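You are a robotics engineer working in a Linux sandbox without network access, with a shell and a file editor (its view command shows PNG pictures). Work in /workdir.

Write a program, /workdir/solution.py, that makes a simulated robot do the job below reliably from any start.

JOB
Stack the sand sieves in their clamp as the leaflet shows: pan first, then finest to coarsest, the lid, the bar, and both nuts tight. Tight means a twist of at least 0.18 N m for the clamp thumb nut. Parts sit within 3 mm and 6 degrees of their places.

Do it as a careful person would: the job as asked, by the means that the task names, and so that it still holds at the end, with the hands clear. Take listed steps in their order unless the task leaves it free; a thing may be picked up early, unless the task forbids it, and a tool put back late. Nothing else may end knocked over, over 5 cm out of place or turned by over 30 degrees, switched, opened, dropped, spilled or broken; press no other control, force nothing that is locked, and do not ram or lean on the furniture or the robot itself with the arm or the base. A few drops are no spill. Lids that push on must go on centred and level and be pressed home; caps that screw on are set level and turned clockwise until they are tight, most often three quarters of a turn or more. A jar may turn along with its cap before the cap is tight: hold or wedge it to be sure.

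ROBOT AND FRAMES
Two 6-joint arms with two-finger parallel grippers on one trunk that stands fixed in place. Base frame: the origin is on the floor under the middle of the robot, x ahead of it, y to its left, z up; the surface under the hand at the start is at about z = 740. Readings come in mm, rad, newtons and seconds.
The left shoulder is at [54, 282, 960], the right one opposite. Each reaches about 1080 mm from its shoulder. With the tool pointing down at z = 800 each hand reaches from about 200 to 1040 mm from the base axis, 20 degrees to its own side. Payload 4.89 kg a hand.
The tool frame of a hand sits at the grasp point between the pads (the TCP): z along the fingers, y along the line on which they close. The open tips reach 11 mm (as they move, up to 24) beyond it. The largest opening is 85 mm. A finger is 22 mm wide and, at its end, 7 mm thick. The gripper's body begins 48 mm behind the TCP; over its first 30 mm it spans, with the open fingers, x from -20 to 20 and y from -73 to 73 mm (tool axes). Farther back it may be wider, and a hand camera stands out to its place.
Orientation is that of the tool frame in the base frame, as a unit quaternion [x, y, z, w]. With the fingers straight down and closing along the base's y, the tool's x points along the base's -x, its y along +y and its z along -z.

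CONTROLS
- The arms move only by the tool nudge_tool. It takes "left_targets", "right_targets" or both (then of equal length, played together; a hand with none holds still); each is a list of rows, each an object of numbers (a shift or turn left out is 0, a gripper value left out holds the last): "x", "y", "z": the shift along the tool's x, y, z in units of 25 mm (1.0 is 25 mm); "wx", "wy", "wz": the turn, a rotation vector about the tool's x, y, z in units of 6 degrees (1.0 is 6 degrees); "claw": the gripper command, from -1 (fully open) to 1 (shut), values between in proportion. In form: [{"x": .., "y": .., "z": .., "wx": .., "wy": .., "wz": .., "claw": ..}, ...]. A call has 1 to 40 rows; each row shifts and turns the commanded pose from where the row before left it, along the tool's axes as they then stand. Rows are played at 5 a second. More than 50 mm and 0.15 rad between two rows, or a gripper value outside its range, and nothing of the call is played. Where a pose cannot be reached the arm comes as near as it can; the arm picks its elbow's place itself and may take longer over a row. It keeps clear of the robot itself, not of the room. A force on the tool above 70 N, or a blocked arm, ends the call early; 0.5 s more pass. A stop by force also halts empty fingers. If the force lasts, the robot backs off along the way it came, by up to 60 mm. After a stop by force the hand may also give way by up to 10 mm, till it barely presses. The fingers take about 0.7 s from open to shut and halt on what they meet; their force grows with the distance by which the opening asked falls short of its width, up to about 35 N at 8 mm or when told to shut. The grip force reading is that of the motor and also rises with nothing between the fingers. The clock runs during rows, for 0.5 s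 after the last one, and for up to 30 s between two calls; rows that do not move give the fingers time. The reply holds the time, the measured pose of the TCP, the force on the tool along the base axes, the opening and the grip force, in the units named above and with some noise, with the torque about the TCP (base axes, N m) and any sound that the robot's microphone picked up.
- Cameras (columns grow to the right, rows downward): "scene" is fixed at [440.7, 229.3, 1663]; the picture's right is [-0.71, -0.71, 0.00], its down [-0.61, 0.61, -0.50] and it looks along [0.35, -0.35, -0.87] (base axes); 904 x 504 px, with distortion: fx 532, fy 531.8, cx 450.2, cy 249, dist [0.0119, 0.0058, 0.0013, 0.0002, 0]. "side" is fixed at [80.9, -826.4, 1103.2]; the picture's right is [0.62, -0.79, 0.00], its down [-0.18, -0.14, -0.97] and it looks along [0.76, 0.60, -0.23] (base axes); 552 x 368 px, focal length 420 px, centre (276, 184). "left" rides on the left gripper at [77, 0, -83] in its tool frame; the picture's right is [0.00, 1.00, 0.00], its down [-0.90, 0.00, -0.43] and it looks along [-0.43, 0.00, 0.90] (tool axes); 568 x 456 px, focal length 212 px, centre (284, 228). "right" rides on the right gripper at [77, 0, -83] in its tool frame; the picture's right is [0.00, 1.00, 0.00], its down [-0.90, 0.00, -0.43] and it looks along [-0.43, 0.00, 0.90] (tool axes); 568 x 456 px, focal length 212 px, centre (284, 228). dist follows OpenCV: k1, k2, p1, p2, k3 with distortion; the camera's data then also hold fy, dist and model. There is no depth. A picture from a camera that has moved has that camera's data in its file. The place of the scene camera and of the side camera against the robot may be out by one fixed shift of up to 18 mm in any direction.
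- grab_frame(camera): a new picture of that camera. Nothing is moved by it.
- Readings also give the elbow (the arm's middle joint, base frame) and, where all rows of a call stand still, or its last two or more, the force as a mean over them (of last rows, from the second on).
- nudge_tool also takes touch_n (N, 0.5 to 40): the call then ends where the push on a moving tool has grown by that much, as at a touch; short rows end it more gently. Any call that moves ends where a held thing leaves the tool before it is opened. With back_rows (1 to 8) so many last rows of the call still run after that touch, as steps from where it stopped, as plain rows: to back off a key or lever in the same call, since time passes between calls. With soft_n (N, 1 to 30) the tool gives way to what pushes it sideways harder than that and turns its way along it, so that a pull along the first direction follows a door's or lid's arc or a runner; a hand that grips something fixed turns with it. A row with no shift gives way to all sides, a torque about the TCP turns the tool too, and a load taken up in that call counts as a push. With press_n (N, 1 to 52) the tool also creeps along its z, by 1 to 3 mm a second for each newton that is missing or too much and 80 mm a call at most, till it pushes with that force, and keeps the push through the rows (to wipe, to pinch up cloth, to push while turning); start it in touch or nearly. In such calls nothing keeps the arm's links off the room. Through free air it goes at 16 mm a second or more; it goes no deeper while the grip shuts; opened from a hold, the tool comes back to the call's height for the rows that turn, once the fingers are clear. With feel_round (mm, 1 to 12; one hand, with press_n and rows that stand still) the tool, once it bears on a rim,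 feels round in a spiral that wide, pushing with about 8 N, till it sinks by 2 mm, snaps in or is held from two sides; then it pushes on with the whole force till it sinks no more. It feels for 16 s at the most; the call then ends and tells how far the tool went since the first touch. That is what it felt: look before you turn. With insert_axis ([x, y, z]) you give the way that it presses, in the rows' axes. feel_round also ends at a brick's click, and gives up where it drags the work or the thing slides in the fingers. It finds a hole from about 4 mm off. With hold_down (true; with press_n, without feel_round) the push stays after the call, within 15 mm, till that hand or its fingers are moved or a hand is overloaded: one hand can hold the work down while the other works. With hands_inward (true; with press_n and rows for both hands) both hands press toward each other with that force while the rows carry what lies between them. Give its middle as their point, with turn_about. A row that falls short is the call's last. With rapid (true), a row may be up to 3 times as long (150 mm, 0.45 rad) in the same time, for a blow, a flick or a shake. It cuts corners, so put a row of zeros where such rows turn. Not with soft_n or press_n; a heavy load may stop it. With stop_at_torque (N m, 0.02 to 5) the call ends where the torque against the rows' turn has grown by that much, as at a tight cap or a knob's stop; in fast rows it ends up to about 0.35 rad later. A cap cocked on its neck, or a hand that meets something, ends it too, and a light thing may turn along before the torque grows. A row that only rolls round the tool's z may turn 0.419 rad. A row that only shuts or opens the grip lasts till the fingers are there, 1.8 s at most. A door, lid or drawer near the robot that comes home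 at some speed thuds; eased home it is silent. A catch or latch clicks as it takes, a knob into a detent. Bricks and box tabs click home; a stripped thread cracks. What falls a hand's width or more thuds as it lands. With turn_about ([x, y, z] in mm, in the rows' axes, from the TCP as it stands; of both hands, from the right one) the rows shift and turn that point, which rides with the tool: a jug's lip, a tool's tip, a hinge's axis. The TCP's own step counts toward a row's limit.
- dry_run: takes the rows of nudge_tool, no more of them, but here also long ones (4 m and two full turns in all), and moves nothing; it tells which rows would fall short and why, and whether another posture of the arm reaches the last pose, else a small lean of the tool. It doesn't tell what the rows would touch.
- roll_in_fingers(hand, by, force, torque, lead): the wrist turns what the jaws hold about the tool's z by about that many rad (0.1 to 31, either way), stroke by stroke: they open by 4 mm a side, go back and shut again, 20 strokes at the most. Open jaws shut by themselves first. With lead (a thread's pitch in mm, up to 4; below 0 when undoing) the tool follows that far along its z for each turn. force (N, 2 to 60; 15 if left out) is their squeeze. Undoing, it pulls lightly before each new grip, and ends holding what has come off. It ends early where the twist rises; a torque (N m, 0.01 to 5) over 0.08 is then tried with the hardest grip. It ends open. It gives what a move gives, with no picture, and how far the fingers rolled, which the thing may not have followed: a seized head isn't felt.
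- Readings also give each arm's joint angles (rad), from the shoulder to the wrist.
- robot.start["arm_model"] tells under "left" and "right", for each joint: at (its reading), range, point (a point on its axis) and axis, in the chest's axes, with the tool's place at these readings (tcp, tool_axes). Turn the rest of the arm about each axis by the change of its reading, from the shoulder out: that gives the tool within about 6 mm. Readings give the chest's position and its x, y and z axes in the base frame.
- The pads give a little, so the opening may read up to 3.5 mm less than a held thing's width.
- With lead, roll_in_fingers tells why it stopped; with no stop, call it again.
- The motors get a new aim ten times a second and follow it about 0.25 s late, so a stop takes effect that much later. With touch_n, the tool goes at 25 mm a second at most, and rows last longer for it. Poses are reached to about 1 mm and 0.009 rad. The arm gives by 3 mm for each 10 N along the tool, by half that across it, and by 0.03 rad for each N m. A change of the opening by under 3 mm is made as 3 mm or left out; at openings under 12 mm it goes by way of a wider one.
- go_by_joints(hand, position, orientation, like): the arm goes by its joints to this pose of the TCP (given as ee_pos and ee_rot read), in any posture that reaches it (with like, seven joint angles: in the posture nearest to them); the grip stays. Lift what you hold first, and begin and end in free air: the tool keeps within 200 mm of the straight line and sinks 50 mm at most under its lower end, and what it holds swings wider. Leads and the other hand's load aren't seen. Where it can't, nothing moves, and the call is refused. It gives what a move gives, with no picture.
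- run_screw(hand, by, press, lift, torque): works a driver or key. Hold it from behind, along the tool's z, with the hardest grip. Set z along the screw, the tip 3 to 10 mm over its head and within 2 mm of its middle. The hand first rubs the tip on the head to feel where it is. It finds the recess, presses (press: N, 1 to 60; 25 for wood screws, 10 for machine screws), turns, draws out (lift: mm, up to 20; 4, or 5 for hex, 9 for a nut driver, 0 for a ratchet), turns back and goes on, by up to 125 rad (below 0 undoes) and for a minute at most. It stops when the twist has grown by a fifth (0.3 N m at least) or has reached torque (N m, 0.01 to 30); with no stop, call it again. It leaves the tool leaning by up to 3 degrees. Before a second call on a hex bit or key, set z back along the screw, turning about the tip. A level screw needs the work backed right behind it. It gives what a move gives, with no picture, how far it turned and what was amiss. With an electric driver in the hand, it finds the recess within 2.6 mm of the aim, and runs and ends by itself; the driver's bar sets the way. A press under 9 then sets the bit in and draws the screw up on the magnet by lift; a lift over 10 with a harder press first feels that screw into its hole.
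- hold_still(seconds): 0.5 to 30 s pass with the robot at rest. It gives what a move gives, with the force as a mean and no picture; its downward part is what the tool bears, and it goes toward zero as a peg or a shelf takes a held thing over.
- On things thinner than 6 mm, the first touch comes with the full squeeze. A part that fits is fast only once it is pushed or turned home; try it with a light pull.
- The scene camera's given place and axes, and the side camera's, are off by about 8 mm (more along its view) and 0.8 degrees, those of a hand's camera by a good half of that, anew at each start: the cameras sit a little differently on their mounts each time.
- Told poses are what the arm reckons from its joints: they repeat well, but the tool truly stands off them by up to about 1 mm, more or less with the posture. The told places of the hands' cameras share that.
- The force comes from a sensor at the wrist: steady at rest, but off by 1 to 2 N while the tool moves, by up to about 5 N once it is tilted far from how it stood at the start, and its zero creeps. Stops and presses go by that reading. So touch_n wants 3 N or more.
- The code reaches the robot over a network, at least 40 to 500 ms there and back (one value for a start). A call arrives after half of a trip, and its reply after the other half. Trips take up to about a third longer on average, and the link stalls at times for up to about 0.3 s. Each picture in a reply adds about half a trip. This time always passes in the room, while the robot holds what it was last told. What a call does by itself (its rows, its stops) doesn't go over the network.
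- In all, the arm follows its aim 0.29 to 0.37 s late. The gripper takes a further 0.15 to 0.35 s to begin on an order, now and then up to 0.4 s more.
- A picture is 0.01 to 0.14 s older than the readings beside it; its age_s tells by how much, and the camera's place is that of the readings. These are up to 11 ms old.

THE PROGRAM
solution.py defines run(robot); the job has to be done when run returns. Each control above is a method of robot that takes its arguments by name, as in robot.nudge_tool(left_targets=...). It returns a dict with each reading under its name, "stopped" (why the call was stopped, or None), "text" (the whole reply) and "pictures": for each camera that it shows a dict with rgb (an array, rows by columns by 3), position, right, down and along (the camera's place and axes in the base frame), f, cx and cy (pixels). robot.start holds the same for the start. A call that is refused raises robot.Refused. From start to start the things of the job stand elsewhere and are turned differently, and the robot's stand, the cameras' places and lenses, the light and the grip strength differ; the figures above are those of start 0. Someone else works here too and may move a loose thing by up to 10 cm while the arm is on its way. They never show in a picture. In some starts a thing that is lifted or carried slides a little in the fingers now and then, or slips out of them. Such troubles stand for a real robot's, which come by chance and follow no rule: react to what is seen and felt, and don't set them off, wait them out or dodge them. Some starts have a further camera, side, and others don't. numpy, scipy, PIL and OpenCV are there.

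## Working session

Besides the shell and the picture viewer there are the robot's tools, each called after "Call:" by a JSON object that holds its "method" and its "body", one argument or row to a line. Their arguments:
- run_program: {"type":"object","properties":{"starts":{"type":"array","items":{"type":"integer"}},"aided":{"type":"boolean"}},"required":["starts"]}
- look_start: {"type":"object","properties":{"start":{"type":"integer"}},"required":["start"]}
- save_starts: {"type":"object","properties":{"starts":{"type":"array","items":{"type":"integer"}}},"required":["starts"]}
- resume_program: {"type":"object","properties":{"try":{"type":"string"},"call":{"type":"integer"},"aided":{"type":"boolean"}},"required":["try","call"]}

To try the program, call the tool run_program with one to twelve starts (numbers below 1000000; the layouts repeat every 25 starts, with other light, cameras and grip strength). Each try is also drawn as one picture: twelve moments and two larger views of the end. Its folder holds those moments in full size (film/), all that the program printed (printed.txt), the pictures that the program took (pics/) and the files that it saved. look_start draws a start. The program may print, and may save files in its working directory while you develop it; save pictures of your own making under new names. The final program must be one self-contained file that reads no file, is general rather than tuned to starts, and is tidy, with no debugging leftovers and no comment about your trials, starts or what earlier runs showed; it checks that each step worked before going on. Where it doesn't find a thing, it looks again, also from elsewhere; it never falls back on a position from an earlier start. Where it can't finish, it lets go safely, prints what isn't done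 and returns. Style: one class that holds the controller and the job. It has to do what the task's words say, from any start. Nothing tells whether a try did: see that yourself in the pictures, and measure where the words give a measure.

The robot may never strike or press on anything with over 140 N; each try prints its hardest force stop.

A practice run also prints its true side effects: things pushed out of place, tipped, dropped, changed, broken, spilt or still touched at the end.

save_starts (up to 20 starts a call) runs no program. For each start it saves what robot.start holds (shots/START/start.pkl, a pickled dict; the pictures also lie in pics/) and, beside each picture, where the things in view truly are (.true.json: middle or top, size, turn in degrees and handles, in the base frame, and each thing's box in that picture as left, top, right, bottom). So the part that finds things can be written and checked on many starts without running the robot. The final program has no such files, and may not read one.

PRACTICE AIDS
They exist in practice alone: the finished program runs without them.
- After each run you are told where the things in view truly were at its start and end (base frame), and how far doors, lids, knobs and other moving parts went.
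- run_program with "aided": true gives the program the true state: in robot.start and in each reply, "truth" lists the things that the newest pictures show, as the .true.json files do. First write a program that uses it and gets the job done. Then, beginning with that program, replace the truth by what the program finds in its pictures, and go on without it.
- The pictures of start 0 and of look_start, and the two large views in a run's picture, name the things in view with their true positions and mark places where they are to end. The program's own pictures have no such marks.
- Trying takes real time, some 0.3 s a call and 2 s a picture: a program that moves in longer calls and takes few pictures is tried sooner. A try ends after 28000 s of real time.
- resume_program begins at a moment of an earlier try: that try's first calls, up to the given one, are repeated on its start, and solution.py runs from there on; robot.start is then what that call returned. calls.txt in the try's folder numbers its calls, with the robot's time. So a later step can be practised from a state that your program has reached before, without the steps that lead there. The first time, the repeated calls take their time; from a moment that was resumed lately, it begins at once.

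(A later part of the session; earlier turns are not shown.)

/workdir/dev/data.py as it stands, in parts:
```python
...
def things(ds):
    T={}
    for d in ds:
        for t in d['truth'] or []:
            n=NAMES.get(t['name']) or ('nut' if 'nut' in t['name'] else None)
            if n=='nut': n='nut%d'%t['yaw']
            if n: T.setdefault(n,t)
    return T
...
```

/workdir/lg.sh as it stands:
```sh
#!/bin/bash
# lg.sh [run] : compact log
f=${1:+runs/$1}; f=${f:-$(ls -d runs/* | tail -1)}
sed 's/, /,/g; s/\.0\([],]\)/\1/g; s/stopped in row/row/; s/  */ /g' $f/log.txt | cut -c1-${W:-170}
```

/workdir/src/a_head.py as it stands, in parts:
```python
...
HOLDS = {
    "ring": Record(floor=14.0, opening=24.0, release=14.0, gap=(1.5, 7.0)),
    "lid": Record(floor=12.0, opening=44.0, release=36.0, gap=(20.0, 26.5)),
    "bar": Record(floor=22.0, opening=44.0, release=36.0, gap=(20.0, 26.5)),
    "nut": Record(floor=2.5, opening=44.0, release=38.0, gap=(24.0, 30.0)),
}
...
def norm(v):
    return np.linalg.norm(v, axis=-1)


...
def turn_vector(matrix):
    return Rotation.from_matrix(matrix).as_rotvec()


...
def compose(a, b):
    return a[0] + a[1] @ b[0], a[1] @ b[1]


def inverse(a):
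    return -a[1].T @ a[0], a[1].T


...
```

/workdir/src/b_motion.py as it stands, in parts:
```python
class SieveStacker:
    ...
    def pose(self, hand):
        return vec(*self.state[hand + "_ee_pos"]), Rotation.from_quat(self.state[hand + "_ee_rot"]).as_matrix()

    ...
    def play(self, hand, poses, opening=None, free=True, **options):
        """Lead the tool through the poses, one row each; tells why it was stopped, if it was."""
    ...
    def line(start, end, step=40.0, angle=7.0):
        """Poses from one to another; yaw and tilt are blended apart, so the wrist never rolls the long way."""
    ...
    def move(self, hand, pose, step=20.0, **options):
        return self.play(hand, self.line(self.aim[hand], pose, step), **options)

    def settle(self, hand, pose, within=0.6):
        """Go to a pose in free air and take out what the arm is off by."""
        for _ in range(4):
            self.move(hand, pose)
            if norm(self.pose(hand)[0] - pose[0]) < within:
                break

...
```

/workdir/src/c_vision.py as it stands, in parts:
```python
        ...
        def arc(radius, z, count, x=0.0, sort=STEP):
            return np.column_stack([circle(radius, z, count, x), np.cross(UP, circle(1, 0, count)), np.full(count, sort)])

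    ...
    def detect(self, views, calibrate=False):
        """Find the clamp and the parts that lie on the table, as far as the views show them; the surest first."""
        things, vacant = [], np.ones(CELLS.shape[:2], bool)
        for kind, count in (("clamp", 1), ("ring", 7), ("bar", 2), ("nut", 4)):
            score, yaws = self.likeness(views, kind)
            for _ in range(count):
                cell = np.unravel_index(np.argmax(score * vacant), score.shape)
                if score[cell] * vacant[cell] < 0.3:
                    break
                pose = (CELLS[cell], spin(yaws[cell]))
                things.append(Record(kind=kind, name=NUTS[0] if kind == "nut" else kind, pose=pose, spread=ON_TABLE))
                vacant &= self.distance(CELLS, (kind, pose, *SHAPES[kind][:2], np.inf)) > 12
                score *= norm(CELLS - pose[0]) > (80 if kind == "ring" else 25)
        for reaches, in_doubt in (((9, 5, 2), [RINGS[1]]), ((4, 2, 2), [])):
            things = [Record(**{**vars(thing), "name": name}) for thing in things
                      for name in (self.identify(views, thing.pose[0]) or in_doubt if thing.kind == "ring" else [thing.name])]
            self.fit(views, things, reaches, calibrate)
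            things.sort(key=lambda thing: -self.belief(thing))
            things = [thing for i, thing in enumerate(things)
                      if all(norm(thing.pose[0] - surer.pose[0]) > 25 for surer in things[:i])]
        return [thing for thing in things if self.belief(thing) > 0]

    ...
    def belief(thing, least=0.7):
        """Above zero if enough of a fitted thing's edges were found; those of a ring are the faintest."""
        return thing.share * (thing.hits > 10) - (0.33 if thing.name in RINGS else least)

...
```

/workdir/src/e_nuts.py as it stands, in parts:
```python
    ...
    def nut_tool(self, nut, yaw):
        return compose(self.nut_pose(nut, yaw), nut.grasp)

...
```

```bash
cd /workdir && cat src/d_job.py
```

```text
    # ------------------------------------------------------------------ looking round

    def look_from(self, hand, x, y, yaw, lean):
        """A picture from high over the table, from as near to that place as the arm can be."""
        rotation = spin(float(yaw)) @ turn(vec(0, -np.radians(lean), 0)) @ DOWN
        points = np.linspace(vec(x, y, LOOK_HEIGHT), self.parking(hand), 30)
        opening = None if self.load[hand] else FULL_OPENING
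        verdict = self.judge(hand, points, np.array([rotation] * len(points)), opening)
        self.make_way_for(hand)
        self.travel(hand, (points[np.argmax((verdict.slack > 15) & (verdict.room > 25))], rotation), opening)
        return self.snap(hand)

    def survey(self, ahead=0, aside=0, turned=0):
        return [self.look_from(hand, x + ahead, y + aside, yaw + turned, lean)
                for hand in HANDS for x, y, yaw, lean in LOOKOUTS[hand]]

    def take_stock(self):
        """Find everything, and with it where the cameras truly sit on the hands."""
        views = self.survey()
        for hand in HANDS:
            middle = [self.tints(view, CELLS[50:130, 60:320]) for view in views if view.hand == hand]
            self.table_tint[hand] = np.median(np.vstack([tint[seen] for tint, seen in middle]), 0)
        for change in ((50, 110, 25), (-50, -110, -25), None):
            noted = self.register(self.detect(views, calibrate=True))
            missing = [name for name in ("clamp", *PARTS) if name not in noted]
            if not missing:
                return self.map_table(views)
            if change is None:
                raise RuntimeError("found no " + " and no ".join(missing))
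            self.parts, self.clamp = {}, None
            views += self.survey(*change)

    def has_room(self, thing):
        """Whether what looks like a nut isn't just a corner of something else."""
        return thing.name not in NUTS or all(self.distance(thing.pose[0], block) > 8
                                             for block in self.obstacles() if block[0] not in NUTS)

    def search(self, name, hand):
        """Find a thing that isn't where it was: first from a few sides of that place, then all over the table."""
        spot = (self.clamp if name == "clamp" else self.parts[name])[0]
        outward = spot - self.shoulder[hand]
        views = []
        for swing in (0, 45, -45):
            yaw = np.degrees(np.arctan2(outward[1], outward[0])) + swing
            views.append(self.look_from(hand, *(spot - 110 * spin(yaw)[:, 0])[:2], yaw, 20))
            if len(views) > 1 and name in self.register([t for t in self.detect(views) if self.has_room(t)]):
                return
        if self.load[hand]:
            self.put_aside(hand)
        for change in ((0, 0, 0), (50, 110, 25), (-50, -110, -25)):
            if name in self.register(self.detect(self.survey(*change))):
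                return
        raise RuntimeError(f"can't find the {name} any more")

    # ------------------------------------------------------------------ taking and carrying

    def take(self, name, transfer):
        """Close in on a part, making sure on the way that it is still there; grip it and lift it."""
        hand, hold, planned = transfer.hand, HOLDS[kind_of(name)], self.parts[name]

        def grasp():
            origin, rotation = self.parts[name]
            return compose((origin, rotation @ planned[1].T @ spin(transfer.pick_yaw)), transfer.grasp)

        self.make_way_for(hand)
        if self.travel(hand, raised(grasp(), 70), hold.opening):
            self.setbacks.append((name, hand, transfer.lean))
            self.park(hand)
            return False
        for height in (30, 0):
            pose = self.sight(self.snap(hand), name, self.parts[name], ON_TABLE)
            self.parts[name] = pose or self.parts[name]
            if pose is None or norm(pose[0] - planned[0]) > 6:
                break
            if height == 0:
                self.settle(hand, raised(grasp(), 30), 0.8)
            self.move(hand, raised(grasp(), height), 5, touch_n=6)
            if abs(self.pose(hand)[0][2] - grasp()[0][2] - height) > 3:
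                pose = None
                break
        else:
            self.grip(hand, 0)
            self.load[hand] = Record(name=name, seat=compose(inverse(self.pose(hand)), compose(grasp(), inverse(transfer.grasp))))
            del self.parts[name]
            if self.holding(hand):
                self.rise(hand, 70)
            return self.check_load(hand) is not None
        self.move(hand, (vec(*self.aim[hand][0][:2], grasp()[0][2] + 70), self.aim[hand][1]))
        if pose is None:
            self.search(name, hand)
        return False

    def holding(self, hand):
        low, high = HOLDS[kind_of(self.load[hand].name)].gap
        return low < self.gap(hand) < high

    def held_pose(self, hand):
        return compose(self.pose(hand), self.load[hand].seat)

    def tool_for(self, hand, pose):
        """Where the tool has to be for what it holds to be at this pose."""
        return compose(pose, inverse(self.load[hand].seat))

    def check_load(self, hand):
        """See how the part sits in the fingers now, and give the picture. None if it is gone; it is then looked for."""
        load = self.load[hand]
        if self.holding(hand):
            view = self.snap(hand)
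            pinch = vec(0, 0, TIP - 10)
            for swing, reach in ((0, 14), (0, 30), (12, 20), (-12, 20), (25, 20), (-25, 20)):
                rotation = turn(vec(0, np.radians(swing), 0))
                guess = compose(view.tool, compose((pinch - rotation @ pinch, rotation), load.seat))
                pose = self.sight(view, load.name, guess, IN_HAND, reach)
                if pose:
                    load.seat = compose(inverse(view.tool), pose)
                    break
            self.rest(0.5)
            if self.holding(hand):
                return view
        self.let_go(hand)
        self.rise(hand, max(0.0, TABLE_Z + 110 - self.aim[hand][0][2]))
        self.search(load.name, hand)
        return None

    def let_go(self, hand):
        """Open the fingers; the part is taken to be on the table below till it is seen elsewhere."""
        name, (origin, rotation) = self.load[hand].name, self.held_pose(hand)
        self.grip(hand, HOLDS[kind_of(name)].release)
        self.load[hand] = None
        self.parts[name] = (vec(*origin[:2], TABLE_Z), spin(yaw_of(rotation)))

    def lower(self, hand, depth, touch=3.5):
        """Go straight down by that much, or till the tool bears on something."""
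        self.rest(0.5)
        free, end = self.force(hand), raised(self.aim[hand], -depth)
        for _ in range(4):
            if not self.move(hand, end, 1.0, touch_n=touch, free=False) or not self.holding(hand):
                break
            self.rest(0.5)
            if (self.force(hand) - free)[2] > 0.4 * touch:
                break

    def set_down(self, hand, pose):
        if self.travel(hand, self.tool_for(hand, raised(pose, 70))) == "no clear way":
            return False
        if self.check_load(hand):
            self.move(hand, self.tool_for(hand, raised(pose, 10)), 5, touch_n=6)
            self.lower(hand, 18)
            self.let_go(hand)
            self.rise(hand, 70)
        return True

    def put_aside(self, hand):
        """Set what the hand holds down on a free spot of the table."""
        name, here = self.load[hand].name, self.held_pose(hand)[0]
        for spot, yaw, _ in sorted(self.free_spots(name), key=lambda s: 0.1 * norm(s[0] - here) - s[2])[:200]:
            yaws, costs = self.table_costs(hand, name, (spot, spin(float(yaw))))
            if costs.min() < 8 and self.set_down(hand, (spot, spin(yaws[np.argmin(costs)]))):
                return
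        raise RuntimeError(f"found no room to set the {name} down")

    # ------------------------------------------------------------------ stacking

    def place_of(self, name):
        """Where a part's underside belongs; a ring or the lid goes into the ring below as that stands."""
        foot = self.rod(self.nuts[name].side) if name in NUTS else self.clamp[0] + self.top_offset * (name != "bar")
        return foot + self.stack_height() * UP

    def watch_clamp(self, view, spread=WELL_KNOWN, reach=5):
        """Correct the clamp's pose by a picture; tells whether the picture shows it where it should be."""
        pose = self.sight(view, "clamp", self.clamp, spread, reach)
        self.clamp = pose or self.clamp
        if pose is None and "bar" in self.stacked:
            pose = self.sight(view, "bar", raised(self.clamp, self.stack_height() - BAR_TOP), WELL_KNOWN, 4)
        return pose is not None

    def bring(self, hand):
        """Carry the held part to over its place, which is checked from there. Gives its yaw on the clamp, or None."""
        name, found = self.load[hand].name, False
        for _ in range(4):
            yaws, costs = self.stack_costs(hand, name, self.place_of(name))
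            yaw, planned = yaws[np.argmin(costs)], self.clamp
            over = raised((self.place_of(name), spin(yaw)), self.entry_height(kind_of(name)))
            if not np.isfinite(costs.min()) or self.travel(hand, self.tool_for(hand, over)) == "no clear way":
                return None
            view = self.check_load(hand)
            if view is None:
                return None
            if not self.watch_clamp(view, ON_TABLE, 12) and not found:
                self.search("clamp", hand)
                if not self.load[hand]:
                    return None
                found = True
            elif norm(self.held_pose(hand)[0] - over[0]) < 5 and norm(self.clamp[0] - planned[0]) < 4:
                return yaw - yaw_of(planned[1])
        return None

    def height_left(self, hand):
        return (self.held_pose(hand)[0] - self.place_of(self.load[hand].name))[2]

    def feel_in(self, hand, depth, home):
        """Lower a part with holes onto the rods, feeling round wherever it catches."""
        self.move(hand, raised(self.aim[hand], -depth), 1.0, touch_n=4, free=False)
        for _ in range(3):
            if not self.holding(hand) or self.height_left(hand) < home:
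                break
            self.play(hand, [self.aim[hand]] * 3, press_n=7, feel_round=4, insert_axis=(-self.aim[hand][1][2]).tolist())
            self.aim[hand] = self.pose(hand)

    def nest(self, hand, yaw):
        """Lower the held part into its place; where it lands on an edge, try again a little to one side."""
        name, rod = self.load[hand].name, ROD_TOP - self.stack_height()
        kind = kind_of(name)
        catch, home = {"bar": (rod - BAR_UNDERSIDE, 4.0), "nut": (rod, rod - 2.5)}.get(kind, (RING_HEIGHT - RING_PITCH, 2.8))
        if kind in ("bar", "nut"):
            tries = [(0, twist) for twist in (0, 0, 0.5, -0.5, 1, -1)]
        else:
            tries = [(nudge, 0) for nudge in (0, 0, *circle(1.5, 0, 6), *circle(3.0, 0, 10))]

        def over(height, nudge, twist):
            return self.tool_for(hand, (self.place_of(name) + nudge + height * UP, spin(yaw + twist) @ self.clamp[1]))

        for offsets in tries:
            self.move(hand, over(catch + 9, *offsets), 6, touch_n=8)
            view = self.check_load(hand)
            if view is None:
                return False
            self.watch_clamp(view)
            self.settle(hand, over(catch + 4, *offsets), 0.5)
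            if kind in ("bar", "nut"):
                self.feel_in(hand, catch + 8, home)
            else:
                self.lower(hand, catch + 8)
            if self.check_load(hand) is None:
                return False
            if self.height_left(hand) < home:
                return True
            self.rise(hand, max(0.0, catch + 4 - self.height_left(hand)))
        return False

    def leave(self, hand):
        """Let go of a nested part and see whether it sits right; if it doesn't, take hold of it again."""
        load, grasp, rotation = self.load[hand], self.pose(hand), self.held_pose(hand)[1]
        name, place = load.name, self.place_of(load.name) + FREE_TURNS * THREAD_PITCH * (load.name in NUTS) * UP
        self.let_go(hand)
        self.parts[name] = (place, spin(yaw_of(rotation)))
        for height in (45, 75):
            self.move(hand, raised(grasp, height))
            view = self.snap(hand)
            self.watch_clamp(view)
            pose = self.sight(view, name, self.parts[name], ON_STACK)
            seated = pose is not None and pose[0][2] - place[2] < 3.5 and tilt_of(pose[1]) < 4
            if seated:
                break
        del self.parts[name]
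        if seated:
            offset = (pose[0] - self.clamp[0]) * (1, 1, 0)
            self.top_offset = unit(offset) * max(0.0, norm(offset) - 0.5)
            self.move(hand, raised(grasp, max(height, self.entry_height(kind_of(name)))))
        else:
            self.move(hand, grasp, 5, touch_n=6)
            self.grip(hand, 0)
            self.load[hand] = load
        return seated

    def fit_in(self, hand):
        """Put the held part in its place and leave it there. Tells whether that worked."""
        yaw = self.bring(hand)
        for _ in range(3):
            if yaw is None or not self.nest(hand, yaw):
                break
            if self.leave(hand):
                return True
        if self.load[hand] and yaw is not None:
            self.rise(hand, max(0.0, self.entry_height(kind_of(self.load[hand].name)) - self.height_left(hand)))
        return False

    def install(self, name):
        """Fetch a part, by way of a spot in between if need be, and put it in its place."""
        for _ in range(14):
            transfer = self.plan(name, self.place_of(name))
            if transfer is None:
                raise RuntimeError(f"no hand can bring the {name} to its place")
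            hand = transfer.hand
            if not self.take(name, transfer):
                continue
            if transfer.spot is not None:
                self.set_down(hand, (transfer.spot, spin(transfer.place_yaw)))
            elif self.fit_in(hand):
                self.stacked.append(name)
                return
            if self.load[hand]:
                self.setbacks.append((name, hand, transfer.lean))
                self.put_aside(hand)
        raise RuntimeError(f"the {name} wouldn't go into its place")
```

```bash
cd /workdir && cat src/e_nuts.py; cat dev/trace.py; cat rv.sh; cat dev/det2.py
```

```text
    # ------------------------------------------------------------------ the nuts

    def share_rods(self):
        """Give each nut the rod that is the easier to bring it to."""
        def cost(name, side):
            transfer = self.plan(name, self.rod(side) + self.stack_height() * UP)
            return transfer.cost if transfer else 1e3

        side = min((1, -1), key=lambda s: cost(NUTS[0], s) + cost(NUTS[1], -s))
        self.nuts = {name: Record(name=name, side=s, turned=0.0) for name, s in zip(NUTS, (side, -side))}

    def plan_strokes(self, nut):
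        """Choose the hand, its lean and the range of yaws with which a nut on its rod is turned."""
        nut.origin = self.place_of(nut.name)
        yaws, choices = np.arange(-170.0, 171, 10), []
        for hand in HANDS:
            costs = self.site_costs(hand, nut.name, nut.origin, yaws, (0, 40), ("table", "plate", "stack", "rod"))
            for grasp, row in zip(self.grasps("nut"), costs):
                choices += [(grasp.cost + row[i:i + n + 1].mean() + 30 / n, hand, grasp.pose, yaws[i + n], 10.0 * n)
                            for n in range(4, 19) for i in range(len(yaws) - n)]
        cost, nut.hand, nut.grasp, nut.first_yaw, nut.span = min(choices, key=lambda choice: choice[0])
        if not np.isfinite(cost):
            raise RuntimeError(f"no hand can turn the {nut.name}")

    @staticmethod
    def nut_pose(nut, yaw=0.0):
        """Where a nut should be after the turns that it has had."""
        return nut.origin + max(0.0, FREE_TURNS - nut.turned / 360) * THREAD_PITCH * UP, spin(yaw)

    def nut_tool(self, nut, yaw):
        return compose(self.nut_pose(nut, yaw), nut.grasp)

    def reach_nut(self, nut):
        """Look where a nut is on its rod, and bring the open fingers down round it."""
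        hand = nut.hand
        for _ in range(5):
            self.make_way_for(hand)
            self.travel(hand, raised(self.nut_tool(nut, nut.first_yaw), 35), HOLDS["nut"].opening)
            pose = self.sight(self.snap(hand), nut.name, self.nut_pose(nut), ON_ROD)
            if pose is None:
                self.search("clamp", hand)
                self.plan_strokes(nut)
                hand = nut.hand
                continue
            nut.origin[:2], nut.gap = pose[0][:2], pose[0][2] - nut.origin[2]
            goal = self.nut_tool(nut, nut.first_yaw)
            self.move(hand, goal, 5, touch_n=8)
            if norm(self.pose(hand)[0] - goal[0]) < 4:
                return
            self.rise(hand, 30)
        raise RuntimeError(f"can't get at the {nut.name}")

    def stroke(self, nut, angle, step=8.0, **options):
        """Swing back with open fingers, grip the nut and turn it clockwise. Tells whether the fingers kept it."""
        hand = nut.hand
        yaw = yaw_of(self.aim[hand][1] @ nut.grasp[1].T)
        if self.gap(hand) < HOLDS["nut"].release:
            arc = [self.nut_tool(nut, y) for y in np.linspace(yaw, nut.first_yaw, int(abs(nut.first_yaw - yaw) / 8) + 2)]
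            self.play(hand, [self.aim[hand]] + self.line(self.aim[hand], arc[0]) + arc[1:], HOLDS["nut"].opening)
        pivot, axes = inverse(nut.grasp)
        count = int(angle / step) + 1
        row = dict(zip(("wx", "wy", "wz"), (-axes[:, 2] * angle / count / 6).tolist()))
        self.state = self.robot.nudge_tool(**{hand + "_targets": [{"claw": 1}] + [row] * count},
                                           turn_about=pivot.tolist(), **options)
        self.aim[hand] = self.pose(hand)
        if not HOLDS["nut"].gap[0] < self.gap(hand) < HOLDS["nut"].gap[1]:
            return False
        nut.turned += nut.first_yaw - yaw_of(self.pose(hand)[1] @ axes)
        return True

    def quit_nut(self, nut):
        pose = self.aim[nut.hand]
        self.play(nut.hand, [pose] * 2 + self.line(pose, raised(pose, 35), 20), HOLDS["nut"].opening)

    def run_down(self, nut):
        """Run a nut from the tip of its rod down to just over the bar."""
        self.plan_strokes(nut)
        for _ in range(25):
            left = 360 * (FREE_TURNS - 0.4) - nut.turned
            if left < 60:
                return
            self.reach_nut(nut)
            strokes = int(np.ceil(left / nut.span))
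            for _ in range(strokes):
                if not self.stroke(nut, left / strokes, soft_n=2) or norm(self.force(nut.hand)) > 10:
                    break
            self.quit_nut(nut)
        raise RuntimeError(f"the {nut.name} doesn't run down its rod")

    def tighten(self):
        """Turn the nuts in turn, a third of a turn at a time so that the bar stays level, till both hold twice running.

        The pads slide on a nut that is tight, so it can't be overdone. A short slow stroke then tries its twist.
        """
        held = 0
        for visit in range(24):
            nut = self.nuts[NUTS[1 - visit % 2]]
            self.reach_nut(nut)
            strokes = int(np.ceil(110 / nut.span))
            gripped = all(self.stroke(nut, 110 / strokes, soft_n=2) for _ in range(strokes))
            gripped = gripped and self.stroke(nut, 30, 2.0, stop_at_torque=TIGHT_TWIST)
            held = held + 1 if gripped and "torque" in str(self.state["stopped"]) and nut.gap < 3 else 0
            self.quit_nut(nut)
            if held >= (4 if visit < 12 else 2):
                return
        raise RuntimeError("the nuts didn't come tight")

    # ------------------------------------------------------------------ the job

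    def assemble(self):
        for name in PARTS[len(self.stacked):]:
            if name == NUTS[0]:
                self.share_rods()
            self.install(name)
            if name in NUTS:
                self.run_down(self.nuts[name])
        self.tighten()

    def clear_away(self, hand):
        """Set down what the hand still holds, and take it out of the way."""
        try:
            if self.load[hand]:
                self.put_aside(hand)
            self.park(hand)
        except (RuntimeError, self.robot.Refused) as trouble:
            print(f"The {hand} hand isn't clear: {trouble}.")

    def work(self):
        try:
            self.take_stock()
            self.assemble()
            print(f"The sieves are stacked, and both nuts held against a twist of {TIGHT_TWIST} N m.")
        except (RuntimeError, self.robot.Refused) as trouble:
            left = [name for name in PARTS if name not in self.stacked]
            print(f"Not done: {trouble}. Not in place: {', '.join(left) or 'nothing'}. The nuts are not known to be tight.")
        for hand in HANDS:
            self.clear_away(hand)


def run(robot):
    SieveStacker(robot).work()


import pickle, builtins, time, traceback
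NAMES={'catch pan':'pan','blue sieve':'blue','green sieve':'green','yellow sieve':'yellow','red sieve':'red','sieve lid':'lid','clamp bar':'bar','sieve clamp':'clamp'}
def log(*a):
    with open('log.txt','a') as f: builtins.print(*a,file=f)
def r1(v,n=1): return np.round(v,n).tolist()
class X(SieveStacker):
    n=0; calls=0; truth=None
    def __init__(s,robot): super().__init__(s.wrap(robot))
    def wrap(s,robot):
        class R:
            def __getattr__(q,k):
                f=getattr(robot,k)
                if k in('start','Refused'): return f
                def g(**kw):
                    s.calls+=1; r=f(**kw)
                    if k=='grab_frame':
                        s.truth=r.get('truth'); s.last=dict(r['pictures'][kw['camera']],cam=kw['camera'])
                    return r
                return g
        return R()
    def L(s,*a): log('[%d t%.0f p%d]'%(s.calls,s.state['t'],s.n-1),*a)
    def snap(s,hand):
        v=super().snap(hand); d=s.last
        d.update(tag=sys._getframe(1).f_code.co_name+' '+(s.load[hand].name if s.load[hand] else ''),read={k:x for k,x in s.state.items() if k.startswith(('left_','right_'))},truth=s.truth,stacked=list(s.stacked),
                 mem=dict(parts=dict(s.parts),clamp=s.clamp,mount=dict(s.mount),table_tint=dict(s.table_tint),load={h:l and Record(**vars(l)) for h,l in s.load.items()}))
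        pickle.dump(d,open('p%03d.pkl'%s.n,'wb')); s.n+=1
        return v
    def play(s,hand,poses,opening=None,free=True,**o):
        r=super().play(hand,poses,opening,free,**o)
        if 'feel_round' in o: s.L('   feel',[l[:160] for l in s.state['text'].split('\n') if 'touch' in l or 'felt' in l])
        elif r and not('touch_n' in o and sys._getframe(2).f_code.co_name in('lower','feel_in')): s.L('   STOP',sys._getframe(2).f_code.co_name,str(r)[:110],'F',s.state[hand+'_ft_force'],'gap',s.gap(hand))
        snd=[l[:120] for l in s.state['text'].split('\n') if 'sound' in l.lower() or 'heard' in l.lower() or 'microphone' in l.lower()]
        if snd: s.L('   SOUND',snd)
        return r
    def travel(s,hand,goal,opening=None):
        r=super().travel(hand,goal,opening)
        if r=='no clear way': s.L('   NOWAY',sys._getframe(1).f_code.co_name,hand,r1(s.aim[hand][0],0),r1(goal[0],0))
        return r
    def register(s,things):
        r=super().register(things); s.L('register',' '.join('%s(%.0f,%.0f)%.2f'%(t.name[:3],*t.pose[0][:2],t.share) for t in things)); return r
    def plan(s,name,origin):
        t0=time.time(); p=super().plan(name,origin)
        s.L('PLAN',name,p and (p.hand,'lean',p.lean,round(p.pick_yaw),round(p.place_yaw),p.spot is not None and r1(p.spot[:2],0),'cost %.1f'%p.cost),'%.1fs'%(time.time()-t0)); return p
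    def sight(s,view,name,pose,spread,reach=12):
        th=Record(name=name,pose=pose,spread=spread); s.fit([view],[th],(reach,4,2)); ok=s.belief(th, 0.4 if name in NUTS else 0.5) > 0.05
        d=compose(inverse(pose),th.pose); who=sys._getframe(1).f_code.co_name
        tr=[t for t in s.truth or [] if NAMES.get(t['name'])==name or (name in NUTS and 'nut' in t['name'])]
        t=tr and min(tr,key=lambda t:norm(vec(*t['centre'])-pose[0]))
        if (not ok and not(name=='clamp' and th.hits==0 and 'bar' in s.stacked)) or norm(d[0])>2.5 or (who=='leave' and (abs(d[0][2])>2 or tilt_of(th.pose[1])>2 or th.share<.55)) or VERBOSE:
            s.L('   see',who,name,'OK' if ok else 'NO','q%.2f n%d'%(th.share,th.hits),'d',r1(d[0]),r1(np.degrees(turn_vector(d[1]))),'at',r1(th.pose[0]),'tilt %.1f'%tilt_of(th.pose[1]),*(['true',t['centre'],t['tilt'],t['yaw']] if t else []))
        return th.pose if ok else None
    def search(s,name,hand): s.L('SEARCH',name,sys._getframe(1).f_code.co_name,'gap',s.gap(hand)); return super().search(name,hand)
    def put_aside(s,hand): s.L('ASIDE',sys._getframe(1).f_code.co_name); return super().put_aside(hand)
    def lower(s,hand,depth,touch=3.5):
        super().lower(hand,depth,touch); n=s.load[hand].name
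        s.L('   lowered',n,r1(s.held_pose(hand)[0]-s.place_of(n)),'F',s.state[hand+'_ft_force'],'gap',s.gap(hand))
    def plan_strokes(s,nut): super().plan_strokes(nut); s.L('STROKES',nut.name,nut.hand,'lean %.0f'%tilt_of(nut.grasp[1]@DOWN),nut.first_yaw,nut.span)
    def stroke(s,nut,a,*b,**o):
        t=nut.turned; r=super().stroke(nut,a,*b,**o); F=s.force(nut.hand)
        if b: s.tests=getattr(s,'tests','')+('%.0f'%(nut.turned-t) if s.state['stopped'] else '-')+' '
        if VERBOSE or not r or (not b and (s.state['stopped'] or abs(nut.turned-t-a)>5)) or norm(F)>8: s.L('   stroke %s %.0f of %.0f -> %.0f'%(nut.name[:3],nut.turned-t,a,nut.turned),'h%.1f'%nut.gap,'F',r1(F,0),s.gap(nut.hand),str(s.state['stopped']).split(':')[-1][:22])
        return r
    def dump(s,tag):
        d={k:v for k,v in vars(s).items() if k not in('robot','state','last','truth')}
        d['clutter']=d['clutter'].astype(np.float16); d['margin']=d['margin'].astype(np.float16)
        pickle.dump(d,open('state_%d.pkl'%s.calls,'wb'))
    def install(s,name): s.dump(name); return super().install(name)
    def run_down(s,nut): s.dump('r'); return super().run_down(nut)
    def tighten(s): s.dump('t'); s.L('TIGHTEN'); return super().tighten()
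def revive(robot,path):
    s=X.__new__(X); vars(s).update(pickle.load(open(path,'rb'))); s.clutter=s.clutter.astype(np.float32); s.margin=s.margin.astype(float)
    s.robot=s.wrap(robot); s.state=robot.start; s.n=0; s.calls=getattr(s,'calls',0)
    return s
import sys
VERBOSE=False
def run(robot):
    s=X(robot); t0=time.time()
    try: s.work()
    except Exception: log(traceback.format_exc()); raise
    s.L('END',len(s.stacked),getattr(s,'tests',''),'%.0fs'%(time.time()-t0))
#!/bin/bash
# rv.sh NNN : short review of a batch
for d in runs/$1_*; do echo "== $(basename $d)"; W=${W:-140} ./lg.sh $(basename $d) | grep -v "PLAN\|lowered\|register.*cla\|feel \|STROKES\|TIGHTEN" | head -${H:-14}; done
from rig import *
import os,collections,itertools
good=collections.defaultdict(list); bad=collections.defaultdict(list)
for run in sorted(os.listdir('../runs')):
    if run[:3] not in sys.argv[1:]: continue
    ds=pics(run)
    groups=[list(g) for k,g in itertools.groupby(ds,lambda d:d['tag'].startswith('look_from')) if k]
    S=new()
    for gi,g in enumerate(groups):
        if gi==0: g=g[:12]
        else: vars(S).update(g[0]['mem']); S.stacked=g[0]['stacked']; g=g[:2]
        vs=[snap(S,d) for d in g]
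        if gi==0: learn(S,vs)
        T=things(g); allth=[]
        S.fit=lambda v,t,*a:(allth.clear(),allth.extend(t),SieveStacker.fit(S,v,t,*a))
        th=S.detect(vs,gi==0)
        for t in allth:
            ok=any(norm(t.pose[0]-tpose(x)[0])<6 and nm(n)==t.name for n,x in T.items())
            (good if ok else bad)[t.name,gi>0].append(round(float(t.share),2))
            if not ok and any(t is u for u in th): print('FALSE',run,gi,t.name,t.pose[0],round(t.share,2))
        if gi==0:
            for n,x in T.items():
                if not any(norm(t.pose[0]-tpose(x)[0])<6 and nm(n)==t.name for t in th):
                    p=tpose(x)[0]; print('MISS',run,n,S.identify(vs,p),S.likeness(vs,'ring')[0][norm(CELLS-p)<15].max())
            S.register(th); S.map_table(vs)
for k in sorted(set(good)|set(bad)): print(k,'good',sorted(good[k])[:4],'bad',sorted(bad[k])[-4:])
```

```bash
cd /workdir && python3 - <<'E'
import re
p='src/c_vision.py'; s=open(p).read()
s=s.replace("""            things.sort(key=lambda thing: -self.belief(thing))
""","""            things.sort(key=lambda thing: -self.belief(thing) * (20 if thing.name == "pan" else 1))  # a pan passes for a lid
""")
open(p,'w').write(s)
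p='src/e_nuts.py'; s=open(p).read()
s=s.replace("""            self.play(hand, [self.aim[hand]] + self.line(self.aim[hand], arc[0]) + arc[1:], HOLDS["nut"].opening)
""","""            self.play(hand, [self.aim[hand]] + self.line(self.aim[hand], arc[0]) + arc[1:], HOLDS["nut"].opening)
        self.settle(hand, self.nut_tool(nut, nut.first_yaw))
""")
open(p,'w').write(s)
p='src/b_motion.py'; s=open(p).read()
s=s.replace("""        for _ in range(4):
            self.move(hand, pose)
            if norm(self.pose(hand)[0] - pose[0]) < within:
                break
""","""        for _ in range(4):
            shift, rotation = compose(inverse(pose), self.pose(hand))
            if norm(shift) < within and norm(turn_vector(rotation)) < 0.01:
                break
            self.move(hand, pose)
""")
open(p,'w').write(s)
E
./mk.sh && cd dev && python3 det2.py 018 025 026 2>&1 | tail -30; cat x5.py | head -60
```

```text
FALSE 026_start113 1 first nut [746.65 -42.54 740.  ] 0.78
('bar', False) good [0.94, 0.94, 0.95, 0.95] bad [0.37, 0.38, 0.38, 0.39]
('bar', True) good [0.94, 0.95, 0.96, 0.96] bad [0.51, 0.54, 0.56, 0.62]
('blue', False) good [0.45, 0.47, 0.52, 0.62] bad []
('blue', True) good [0.59] bad []
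('clamp', False) good [0.81, 0.82, 0.83, 0.84] bad []
('clamp', True) good [0.83, 0.85, 0.88, 0.89] bad [0.34, 0.44, 0.45, 0.56]
('first nut', False) good [0.85, 0.85, 0.88, 0.9] bad [0.31, 0.32, 0.32, 0.37]
('first nut', True) good [0.96, 0.96, 0.97, 0.97] bad [0.4, 0.41, 0.43, 0.78]
('green', False) good [0.73, 0.74, 0.75, 0.84] bad []
('green', True) good [0.9, 0.91, 0.92] bad []
('lid', False) good [0.95, 0.95, 0.95, 0.97] bad [0.59, 0.6, 0.61, 0.66]
('lid', True) good [0.89, 0.91, 0.98] bad [0.2, 0.35, 0.82, 0.82]
('pan', False) good [0.53, 0.55, 0.58, 0.58] bad [0.03, 0.04, 0.04, 0.05]
('pan', True) good [0.42, 0.52] bad [0.02, 0.04, 0.05, 0.1]
('red', False) good [0.57, 0.74, 0.74, 0.75] bad []
('red', True) good [0.63, 0.68] bad []
('yellow', False) good [0.59, 0.6, 0.68, 0.69] bad []
('yellow', True) good [0.6, 0.79] bad []

def run(robot):
    s=revive(robot,'/workdir/runs/026_start110/state_268.pkl'); s.aim={k:s.pose(k) for k in HANDS}
    s.install(NUTS[0]); nut=s.nuts[NUTS[0]]; s.plan_strokes(nut); h=nut.hand
    pivot,axes=inverse(nut.grasp)
    def off():
        p,R=compose(s.pose(h),(pivot,axes)); return '%s t%.1f'%(r1(p-s.nut_pose(nut)[0]),tilt_of(R))
    for mode in ('soft','soft settle','hard','hard settle'):
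        s.reach_nut(nut); s.L(mode,r1(nut.origin),[t['centre'] for t in s.truth if 'nut' in t['name']])
        for i in range(4):
            yaw = yaw_of(s.aim[h][1] @ nut.grasp[1].T)
            if i:
                arc = [s.nut_tool(nut, y) for y in np.linspace(yaw, nut.first_yaw, int(abs(nut.first_yaw - yaw) / 8) + 2)]
                s.play(h, [s.aim[h]] + s.line(s.aim[h], arc[0]) + arc[1:], 44)
            if 'settle' in mode: s.settle(h,s.nut_tool(nut,nut.first_yaw))
            a=off(); n=16; row=dict(zip(("wx","wy","wz"),(-axes[:,2]*120/n/6).tolist()))
            s.state=s.robot.nudge_tool(**{h+'_targets':[{'claw':1}]+[row]*n},turn_about=pivot.tolist(),**({'soft_n':2} if 'soft' in mode else {}))
            s.aim[h]=s.pose(h) if 'soft' in mode else compose(compose((nut.origin,spin(-120.)),(-nut.origin,np.eye(3))),s.aim[h])
            nut.turned+=120; s.L('  ',a,'->',off(),'F',r1(s.force(h),0))
        s.quit_nut(nut)
```

Call:
{"method": "run_program", "body": {
  "starts": [107,117,118,119,132,142,143,144],
  "aided": true
}}

```text
start 107: the program ran to its end; ended at 1007 s after 526 calls; force stops 0; side effects: none; picture: runs/028_start107/film.png
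truly, at the start (base frame, mm): sieve clamp middle [887.0, -148.0, 841.0], turned 2.0 degrees; catch pan middle [721.0, -322.0, 757.0], turned 99.0 degrees; blue sieve middle [999.0, 85.0, 757.0], turned -83.0 degrees; green sieve middle [745.0, -529.0, 757.0], turned -157.0 degrees; yellow sieve middle [838.0, 250.0, 757.0], turned 122.0 degrees; red sieve middle [941.0, -329.0, 757.0], turned -94.0 degrees; sieve lid middle [752.0, 8.0, 753.0], turned 87.0 degrees; clamp bar middle [697.0, -154.0, 757.0], turned -122.0 degrees; clamp thumb nut middle [874.0, 18.0, 747.0], turned -159.0 degrees; clamp thumb nut middle [895.0, -585.0, 747.0], turned 130.0 degrees
truly, at the end (base frame, mm): sieve clamp middle [887.0, -148.0, 841.0], turned 2.0 degrees; catch pan middle [887.0, -148.0, 769.0], turned 109.0 degrees; blue sieve middle [887.0, -149.0, 796.0], turned -109.0 degrees; green sieve middle [887.0, -149.0, 823.0], turned -119.0 degrees; yellow sieve middle [887.0, -148.0, 850.0], turned 20.0 degrees; red sieve middle [887.0, -149.0, 877.0], turned -113.0 degrees; sieve lid middle [887.0, -148.0, 900.0], turned 77.0 degrees; clamp bar middle [886.0, -149.0, 914.0], turned -178.0 degrees; clamp thumb nut middle [961.0, -146.0, 938.0], turned 151.0 degrees; clamp thumb nut middle [813.0, -150.0, 938.0], turned 82.0 degrees
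The sieves are stacked, and both nuts held against a twist of 0.22 N m.

start 117: the program ran to its end; ended at 1059 s after 515 calls; force stops 0; side effects: none; picture: runs/028_start117/film.png
truly, at the start (base frame, mm): sieve clamp middle [897.0, -119.0, 841.0], turned 63.0 degrees; catch pan middle [669.0, -407.0, 757.0], turned 70.0 degrees; blue sieve middle [830.0, 70.0, 757.0], turned -90.0 degrees; green sieve middle [873.0, -538.0, 757.0], turned 54.0 degrees; yellow sieve middle [694.0, 269.0, 757.0], turned -19.0 degrees; red sieve middle [821.0, -337.0, 757.0], turned -63.0 degrees; sieve lid middle [917.0, 213.0, 753.0], turned 156.0 degrees; clamp bar middle [700.0, 21.0, 757.0], turned 114.0 degrees; clamp thumb nut middle [930.0, 45.0, 747.0], turned -65.0 degrees; clamp thumb nut middle [652.0, -161.0, 747.0], turned 113.0 degrees
truly, at the end (base frame, mm): sieve clamp middle [896.0, -119.0, 841.0], turned 63.0 degrees; catch pan middle [896.0, -119.0, 769.0], turned 121.0 degrees; blue sieve middle [896.0, -119.0, 796.0], turned -68.0 degrees; green sieve middle [895.0, -118.0, 823.0], turned 120.0 degrees; yellow sieve middle [895.0, -119.0, 850.0], turned -39.0 degrees; red sieve middle [896.0, -119.0, 877.0], turned 28.0 degrees; sieve lid middle [895.0, -119.0, 900.0], turned 126.0 degrees; clamp bar middle [895.0, -119.0, 914.0], turned 63.0 degrees; clamp thumb nut middle [930.0, -53.0, 938.0], turned -146.0 degrees; clamp thumb nut middle [863.0, -185.0, 938.0], turned 48.0 degrees
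The sieves are stacked, and both nuts held against a twist of 0.22 N m.

start 118: the program ran to its end; ended at 1178 s after 560 calls; force stops 0; side effects: none; picture: runs/028_start118/film.png
truly, at the start (base frame, mm): sieve clamp middle [887.0, -342.0, 841.0], turned 4.0 degrees; catch pan middle [676.0, -486.0, 757.0], turned 36.0 degrees; blue sieve middle [797.0, -92.0, 757.0], turned -72.0 degrees; green sieve middle [698.0, -729.0, 757.0], turned 143.0 degrees; yellow sieve middle [955.0, 57.0, 757.0], turned 72.0 degrees; red sieve middle [916.0, -575.0, 757.0], turned 161.0 degrees; sieve lid middle [623.0, -72.0, 753.0], turned -57.0 degrees; clamp bar middle [730.0, -297.0, 757.0], turned -77.0 degrees; clamp thumb nut middle [937.0, -200.0, 747.0], turned -136.0 degrees; clamp thumb nut middle [779.0, -604.0, 747.0], turned -34.0 degrees
truly, at the end (base frame, mm): sieve clamp middle [887.0, -343.0, 841.0], turned 4.0 degrees; catch pan middle [887.0, -342.0, 769.0], turned 53.0 degrees; blue sieve middle [887.0, -342.0, 796.0], turned -71.0 degrees; green sieve middle [888.0, -342.0, 823.0], turned 170.0 degrees; yellow sieve middle [887.0, -343.0, 850.0], turned 41.0 degrees; red sieve middle [887.0, -343.0, 877.0], turned 178.0 degrees; sieve lid middle [887.0, -344.0, 900.0], turned -37.0 degrees; clamp bar middle [887.0, -343.0, 914.0], turned -176.0 degrees; clamp thumb nut middle [961.0, -337.0, 938.0], turned -127.0 degrees; clamp thumb nut middle [813.0, -348.0, 938.0], turned -91.0 degrees
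The sieves are stacked, and both nuts held against a twist of 0.22 N m.

start 119: the program ran to its end; ended at 1120 s after 550 calls; force stops 0; side effects: none; picture: runs/028_start119/film.png
truly, at the start (base frame, mm): sieve clamp middle [920.0, -240.0, 841.0], turned 75.0 degrees; catch pan middle [702.0, -484.0, 757.0], turned 123.0 degrees; blue sieve middle [886.0, -15.0, 757.0], turned -62.0 degrees; green sieve middle [764.0, -700.0, 757.0], turned 163.0 degrees; yellow sieve middle [724.0, 107.0, 757.0], turned -149.0 degrees; red sieve middle [866.0, -436.0, 757.0], turned 96.0 degrees; sieve lid middle [725.0, -78.0, 753.0], turned 142.0 degrees; clamp bar middle [741.0, -271.0, 757.0], turned 97.0 degrees; clamp thumb nut middle [885.0, 120.0, 747.0], turned -83.0 degrees; clamp thumb nut middle [817.0, -576.0, 747.0], turned 169.0 degrees
truly, at the end (base frame, mm): sieve clamp middle [919.0, -239.0, 841.0], turned 76.0 degrees; catch pan middle [919.0, -239.0, 769.0], turned -152.0 degrees; blue sieve middle [919.0, -239.0, 796.0], turned -67.0 degrees; green sieve middle [919.0, -238.0, 823.0], turned -98.0 degrees; yellow sieve middle [919.0, -239.0, 850.0], turned -104.0 degrees; red sieve middle [918.0, -239.0, 877.0], turned 143.0 degrees; sieve lid middle [918.0, -239.0, 900.0], turned 160.0 degrees; clamp bar middle [918.0, -240.0, 914.0], turned -104.0 degrees; clamp thumb nut middle [938.0, -168.0, 938.0], turned -154.0 degrees; clamp thumb nut middle [901.0, -311.0, 938.0], turned 151.0 degrees
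The sieves are stacked, and both nuts held against a twist of 0.22 N m.

start 132: the program ran to its end; ended at 1108 s after 557 calls; force stops 0; side effects: none; picture: runs/028_start132/film.png
truly, at the start (base frame, mm): sieve clamp middle [887.0, -148.0, 841.0], turned 2.0 degrees; catch pan middle [721.0, -322.0, 757.0], turned 99.0 degrees; blue sieve middle [999.0, 85.0, 757.0], turned -83.0 degrees; green sieve middle [745.0, -529.0, 757.0], turned -157.0 degrees; yellow sieve middle [838.0, 250.0, 757.0], turned 122.0 degrees; red sieve middle [941.0, -329.0, 757.0], turned -94.0 degrees; sieve lid middle [752.0, 8.0, 753.0], turned 87.0 degrees; clamp bar middle [697.0, -154.0, 757.0], turned -122.0 degrees; clamp thumb nut middle [874.0, 18.0, 747.0], turned -159.0 degrees; clamp thumb nut middle [895.0, -585.0, 747.0], turned 130.0 degrees
truly, at the end (base frame, mm): sieve clamp middle [887.0, -148.0, 841.0], turned 2.0 degrees; catch pan middle [887.0, -147.0, 769.0], turned 108.0 degrees; blue sieve middle [887.0, -148.0, 796.0], turned -109.0 degrees; green sieve middle [887.0, -148.0, 823.0], turned -119.0 degrees; yellow sieve middle [887.0, -148.0, 850.0], turned 23.0 degrees; red sieve middle [887.0, -149.0, 877.0], turned -116.0 degrees; sieve lid middle [886.0, -149.0, 900.0], turned 82.0 degrees; clamp bar middle [887.0, -149.0, 914.0], turned -178.0 degrees; clamp thumb nut middle [961.0, -146.0, 938.0], turned 132.0 degrees; clamp thumb nut middle [813.0, -150.0, 938.0], turned 75.0 degrees
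The sieves are stacked, and both nuts held against a twist of 0.22 N m.

start 142: the program ran to its end; ended at 1053 s after 568 calls; force stops 0; side effects: none; picture: runs/028_start142/film.png
truly, at the start (base frame, mm): sieve clamp middle [897.0, -119.0, 841.0], turned 63.0 degrees; catch pan middle [669.0, -407.0, 757.0], turned 70.0 degrees; blue sieve middle [830.0, 70.0, 757.0], turned -90.0 degrees; green sieve middle [873.0, -538.0, 757.0], turned 54.0 degrees; yellow sieve middle [694.0, 269.0, 757.0], turned -19.0 degrees; red sieve middle [821.0, -337.0, 757.0], turned -63.0 degrees; sieve lid middle [917.0, 213.0, 753.0], turned 156.0 degrees; clamp bar middle [700.0, 21.0, 757.0], turned 114.0 degrees; clamp thumb nut middle [930.0, 45.0, 747.0], turned -65.0 degrees; clamp thumb nut middle [652.0, -161.0, 747.0], turned 113.0 degrees
truly, at the end (base frame, mm): sieve clamp middle [897.0, -119.0, 841.0], turned 62.0 degrees; catch pan middle [897.0, -119.0, 769.0], turned 120.0 degrees; blue sieve middle [897.0, -119.0, 796.0], turned -68.0 degrees; green sieve middle [898.0, -120.0, 823.0], turned 120.0 degrees; yellow sieve middle [898.0, -120.0, 850.0], turned -39.0 degrees; red sieve middle [898.0, -121.0, 877.0], turned 37.0 degrees; sieve lid middle [897.0, -120.0, 900.0], turned 125.0 degrees; clamp bar middle [898.0, -120.0, 914.0], turned 62.0 degrees; clamp thumb nut middle [932.0, -54.0, 939.0], turned 104.0 degrees; clamp thumb nut middle [863.0, -185.0, 938.0], turned -105.0 degrees
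Not done: the second nut doesn't run down its rod. Not in place: nothing. The nuts are not known to be tight.

start 143: the program ran to its end; ended at 1094 s after 505 calls; force stops 0; side effects: none; picture: runs/028_start143/film.png
truly, at the start (base frame, mm): sieve clamp middle [887.0, -342.0, 841.0], turned 4.0 degrees; catch pan middle [676.0, -486.0, 757.0], turned 36.0 degrees; blue sieve middle [797.0, -92.0, 757.0], turned -72.0 degrees; green sieve middle [698.0, -729.0, 757.0], turned 143.0 degrees; yellow sieve middle [955.0, 57.0, 757.0], turned 72.0 degrees; red sieve middle [916.0, -575.0, 757.0], turned 161.0 degrees; sieve lid middle [623.0, -72.0, 753.0], turned -57.0 degrees; clamp bar middle [730.0, -297.0, 757.0], turned -77.0 degrees; clamp thumb nut middle [937.0, -200.0, 747.0], turned -136.0 degrees; clamp thumb nut middle [779.0, -604.0, 747.0], turned -34.0 degrees
truly, at the end (base frame, mm): sieve clamp middle [887.0, -342.0, 841.0], turned 4.0 degrees; catch pan middle [887.0, -343.0, 769.0], turned 52.0 degrees; blue sieve middle [887.0, -343.0, 796.0], turned -87.0 degrees; green sieve middle [887.0, -343.0, 823.0], turned 173.0 degrees; yellow sieve middle [886.0, -343.0, 850.0], turned 44.0 degrees; red sieve middle [886.0, -343.0, 877.0], turned 176.0 degrees; sieve lid middle [886.0, -343.0, 900.0], turned -37.0 degrees; clamp bar middle [888.0, -342.0, 914.0], turned -175.0 degrees; clamp thumb nut middle [961.0, -336.0, 938.0], turned -154.0 degrees; clamp thumb nut middle [814.0, -348.0, 938.0], turned -93.0 degrees
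The sieves are stacked, and both nuts held against a twist of 0.22 N m.

start 144: the program ran to its end; ended at 962 s after 482 calls; force stops 0; side effects: none; picture: runs/028_start144/film.png
truly, at the start (base frame, mm): sieve clamp middle [920.0, -239.0, 841.0], turned 76.0 degrees; catch pan middle [702.0, -484.0, 757.0], turned 123.0 degrees; blue sieve middle [886.0, -15.0, 757.0], turned -62.0 degrees; green sieve middle [764.0, -699.0, 757.0], turned 163.0 degrees; yellow sieve middle [724.0, 108.0, 757.0], turned -149.0 degrees; red sieve middle [866.0, -436.0, 757.0], turned 96.0 degrees; sieve lid middle [725.0, -77.0, 753.0], turned 142.0 degrees; clamp bar middle [742.0, -271.0, 757.0], turned 97.0 degrees; clamp thumb nut middle [885.0, 120.0, 747.0], turned -83.0 degrees; clamp thumb nut middle [817.0, -576.0, 747.0], turned 169.0 degrees
truly, at the end (base frame, mm): sieve clamp middle [919.0, -239.0, 841.0], turned 76.0 degrees; catch pan middle [920.0, -239.0, 769.0], turned -149.0 degrees; blue sieve middle [919.0, -239.0, 796.0], turned -66.0 degrees; green sieve middle [919.0, -239.0, 823.0], turned -96.0 degrees; yellow sieve middle [919.0, -239.0, 850.0], turned -109.0 degrees; red sieve middle [919.0, -239.0, 877.0], turned 152.0 degrees; sieve lid middle [919.0, -239.0, 900.0], turned 157.0 degrees; clamp bar middle [919.0, -240.0, 914.0], turned -104.0 degrees; clamp thumb nut middle [938.0, -168.0, 938.0], turned -172.0 degrees; clamp thumb nut middle [901.0, -311.0, 938.0], turned 119.0 degrees
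The sieves are stacked, and both nuts held against a twist of 0.22 N m.
```

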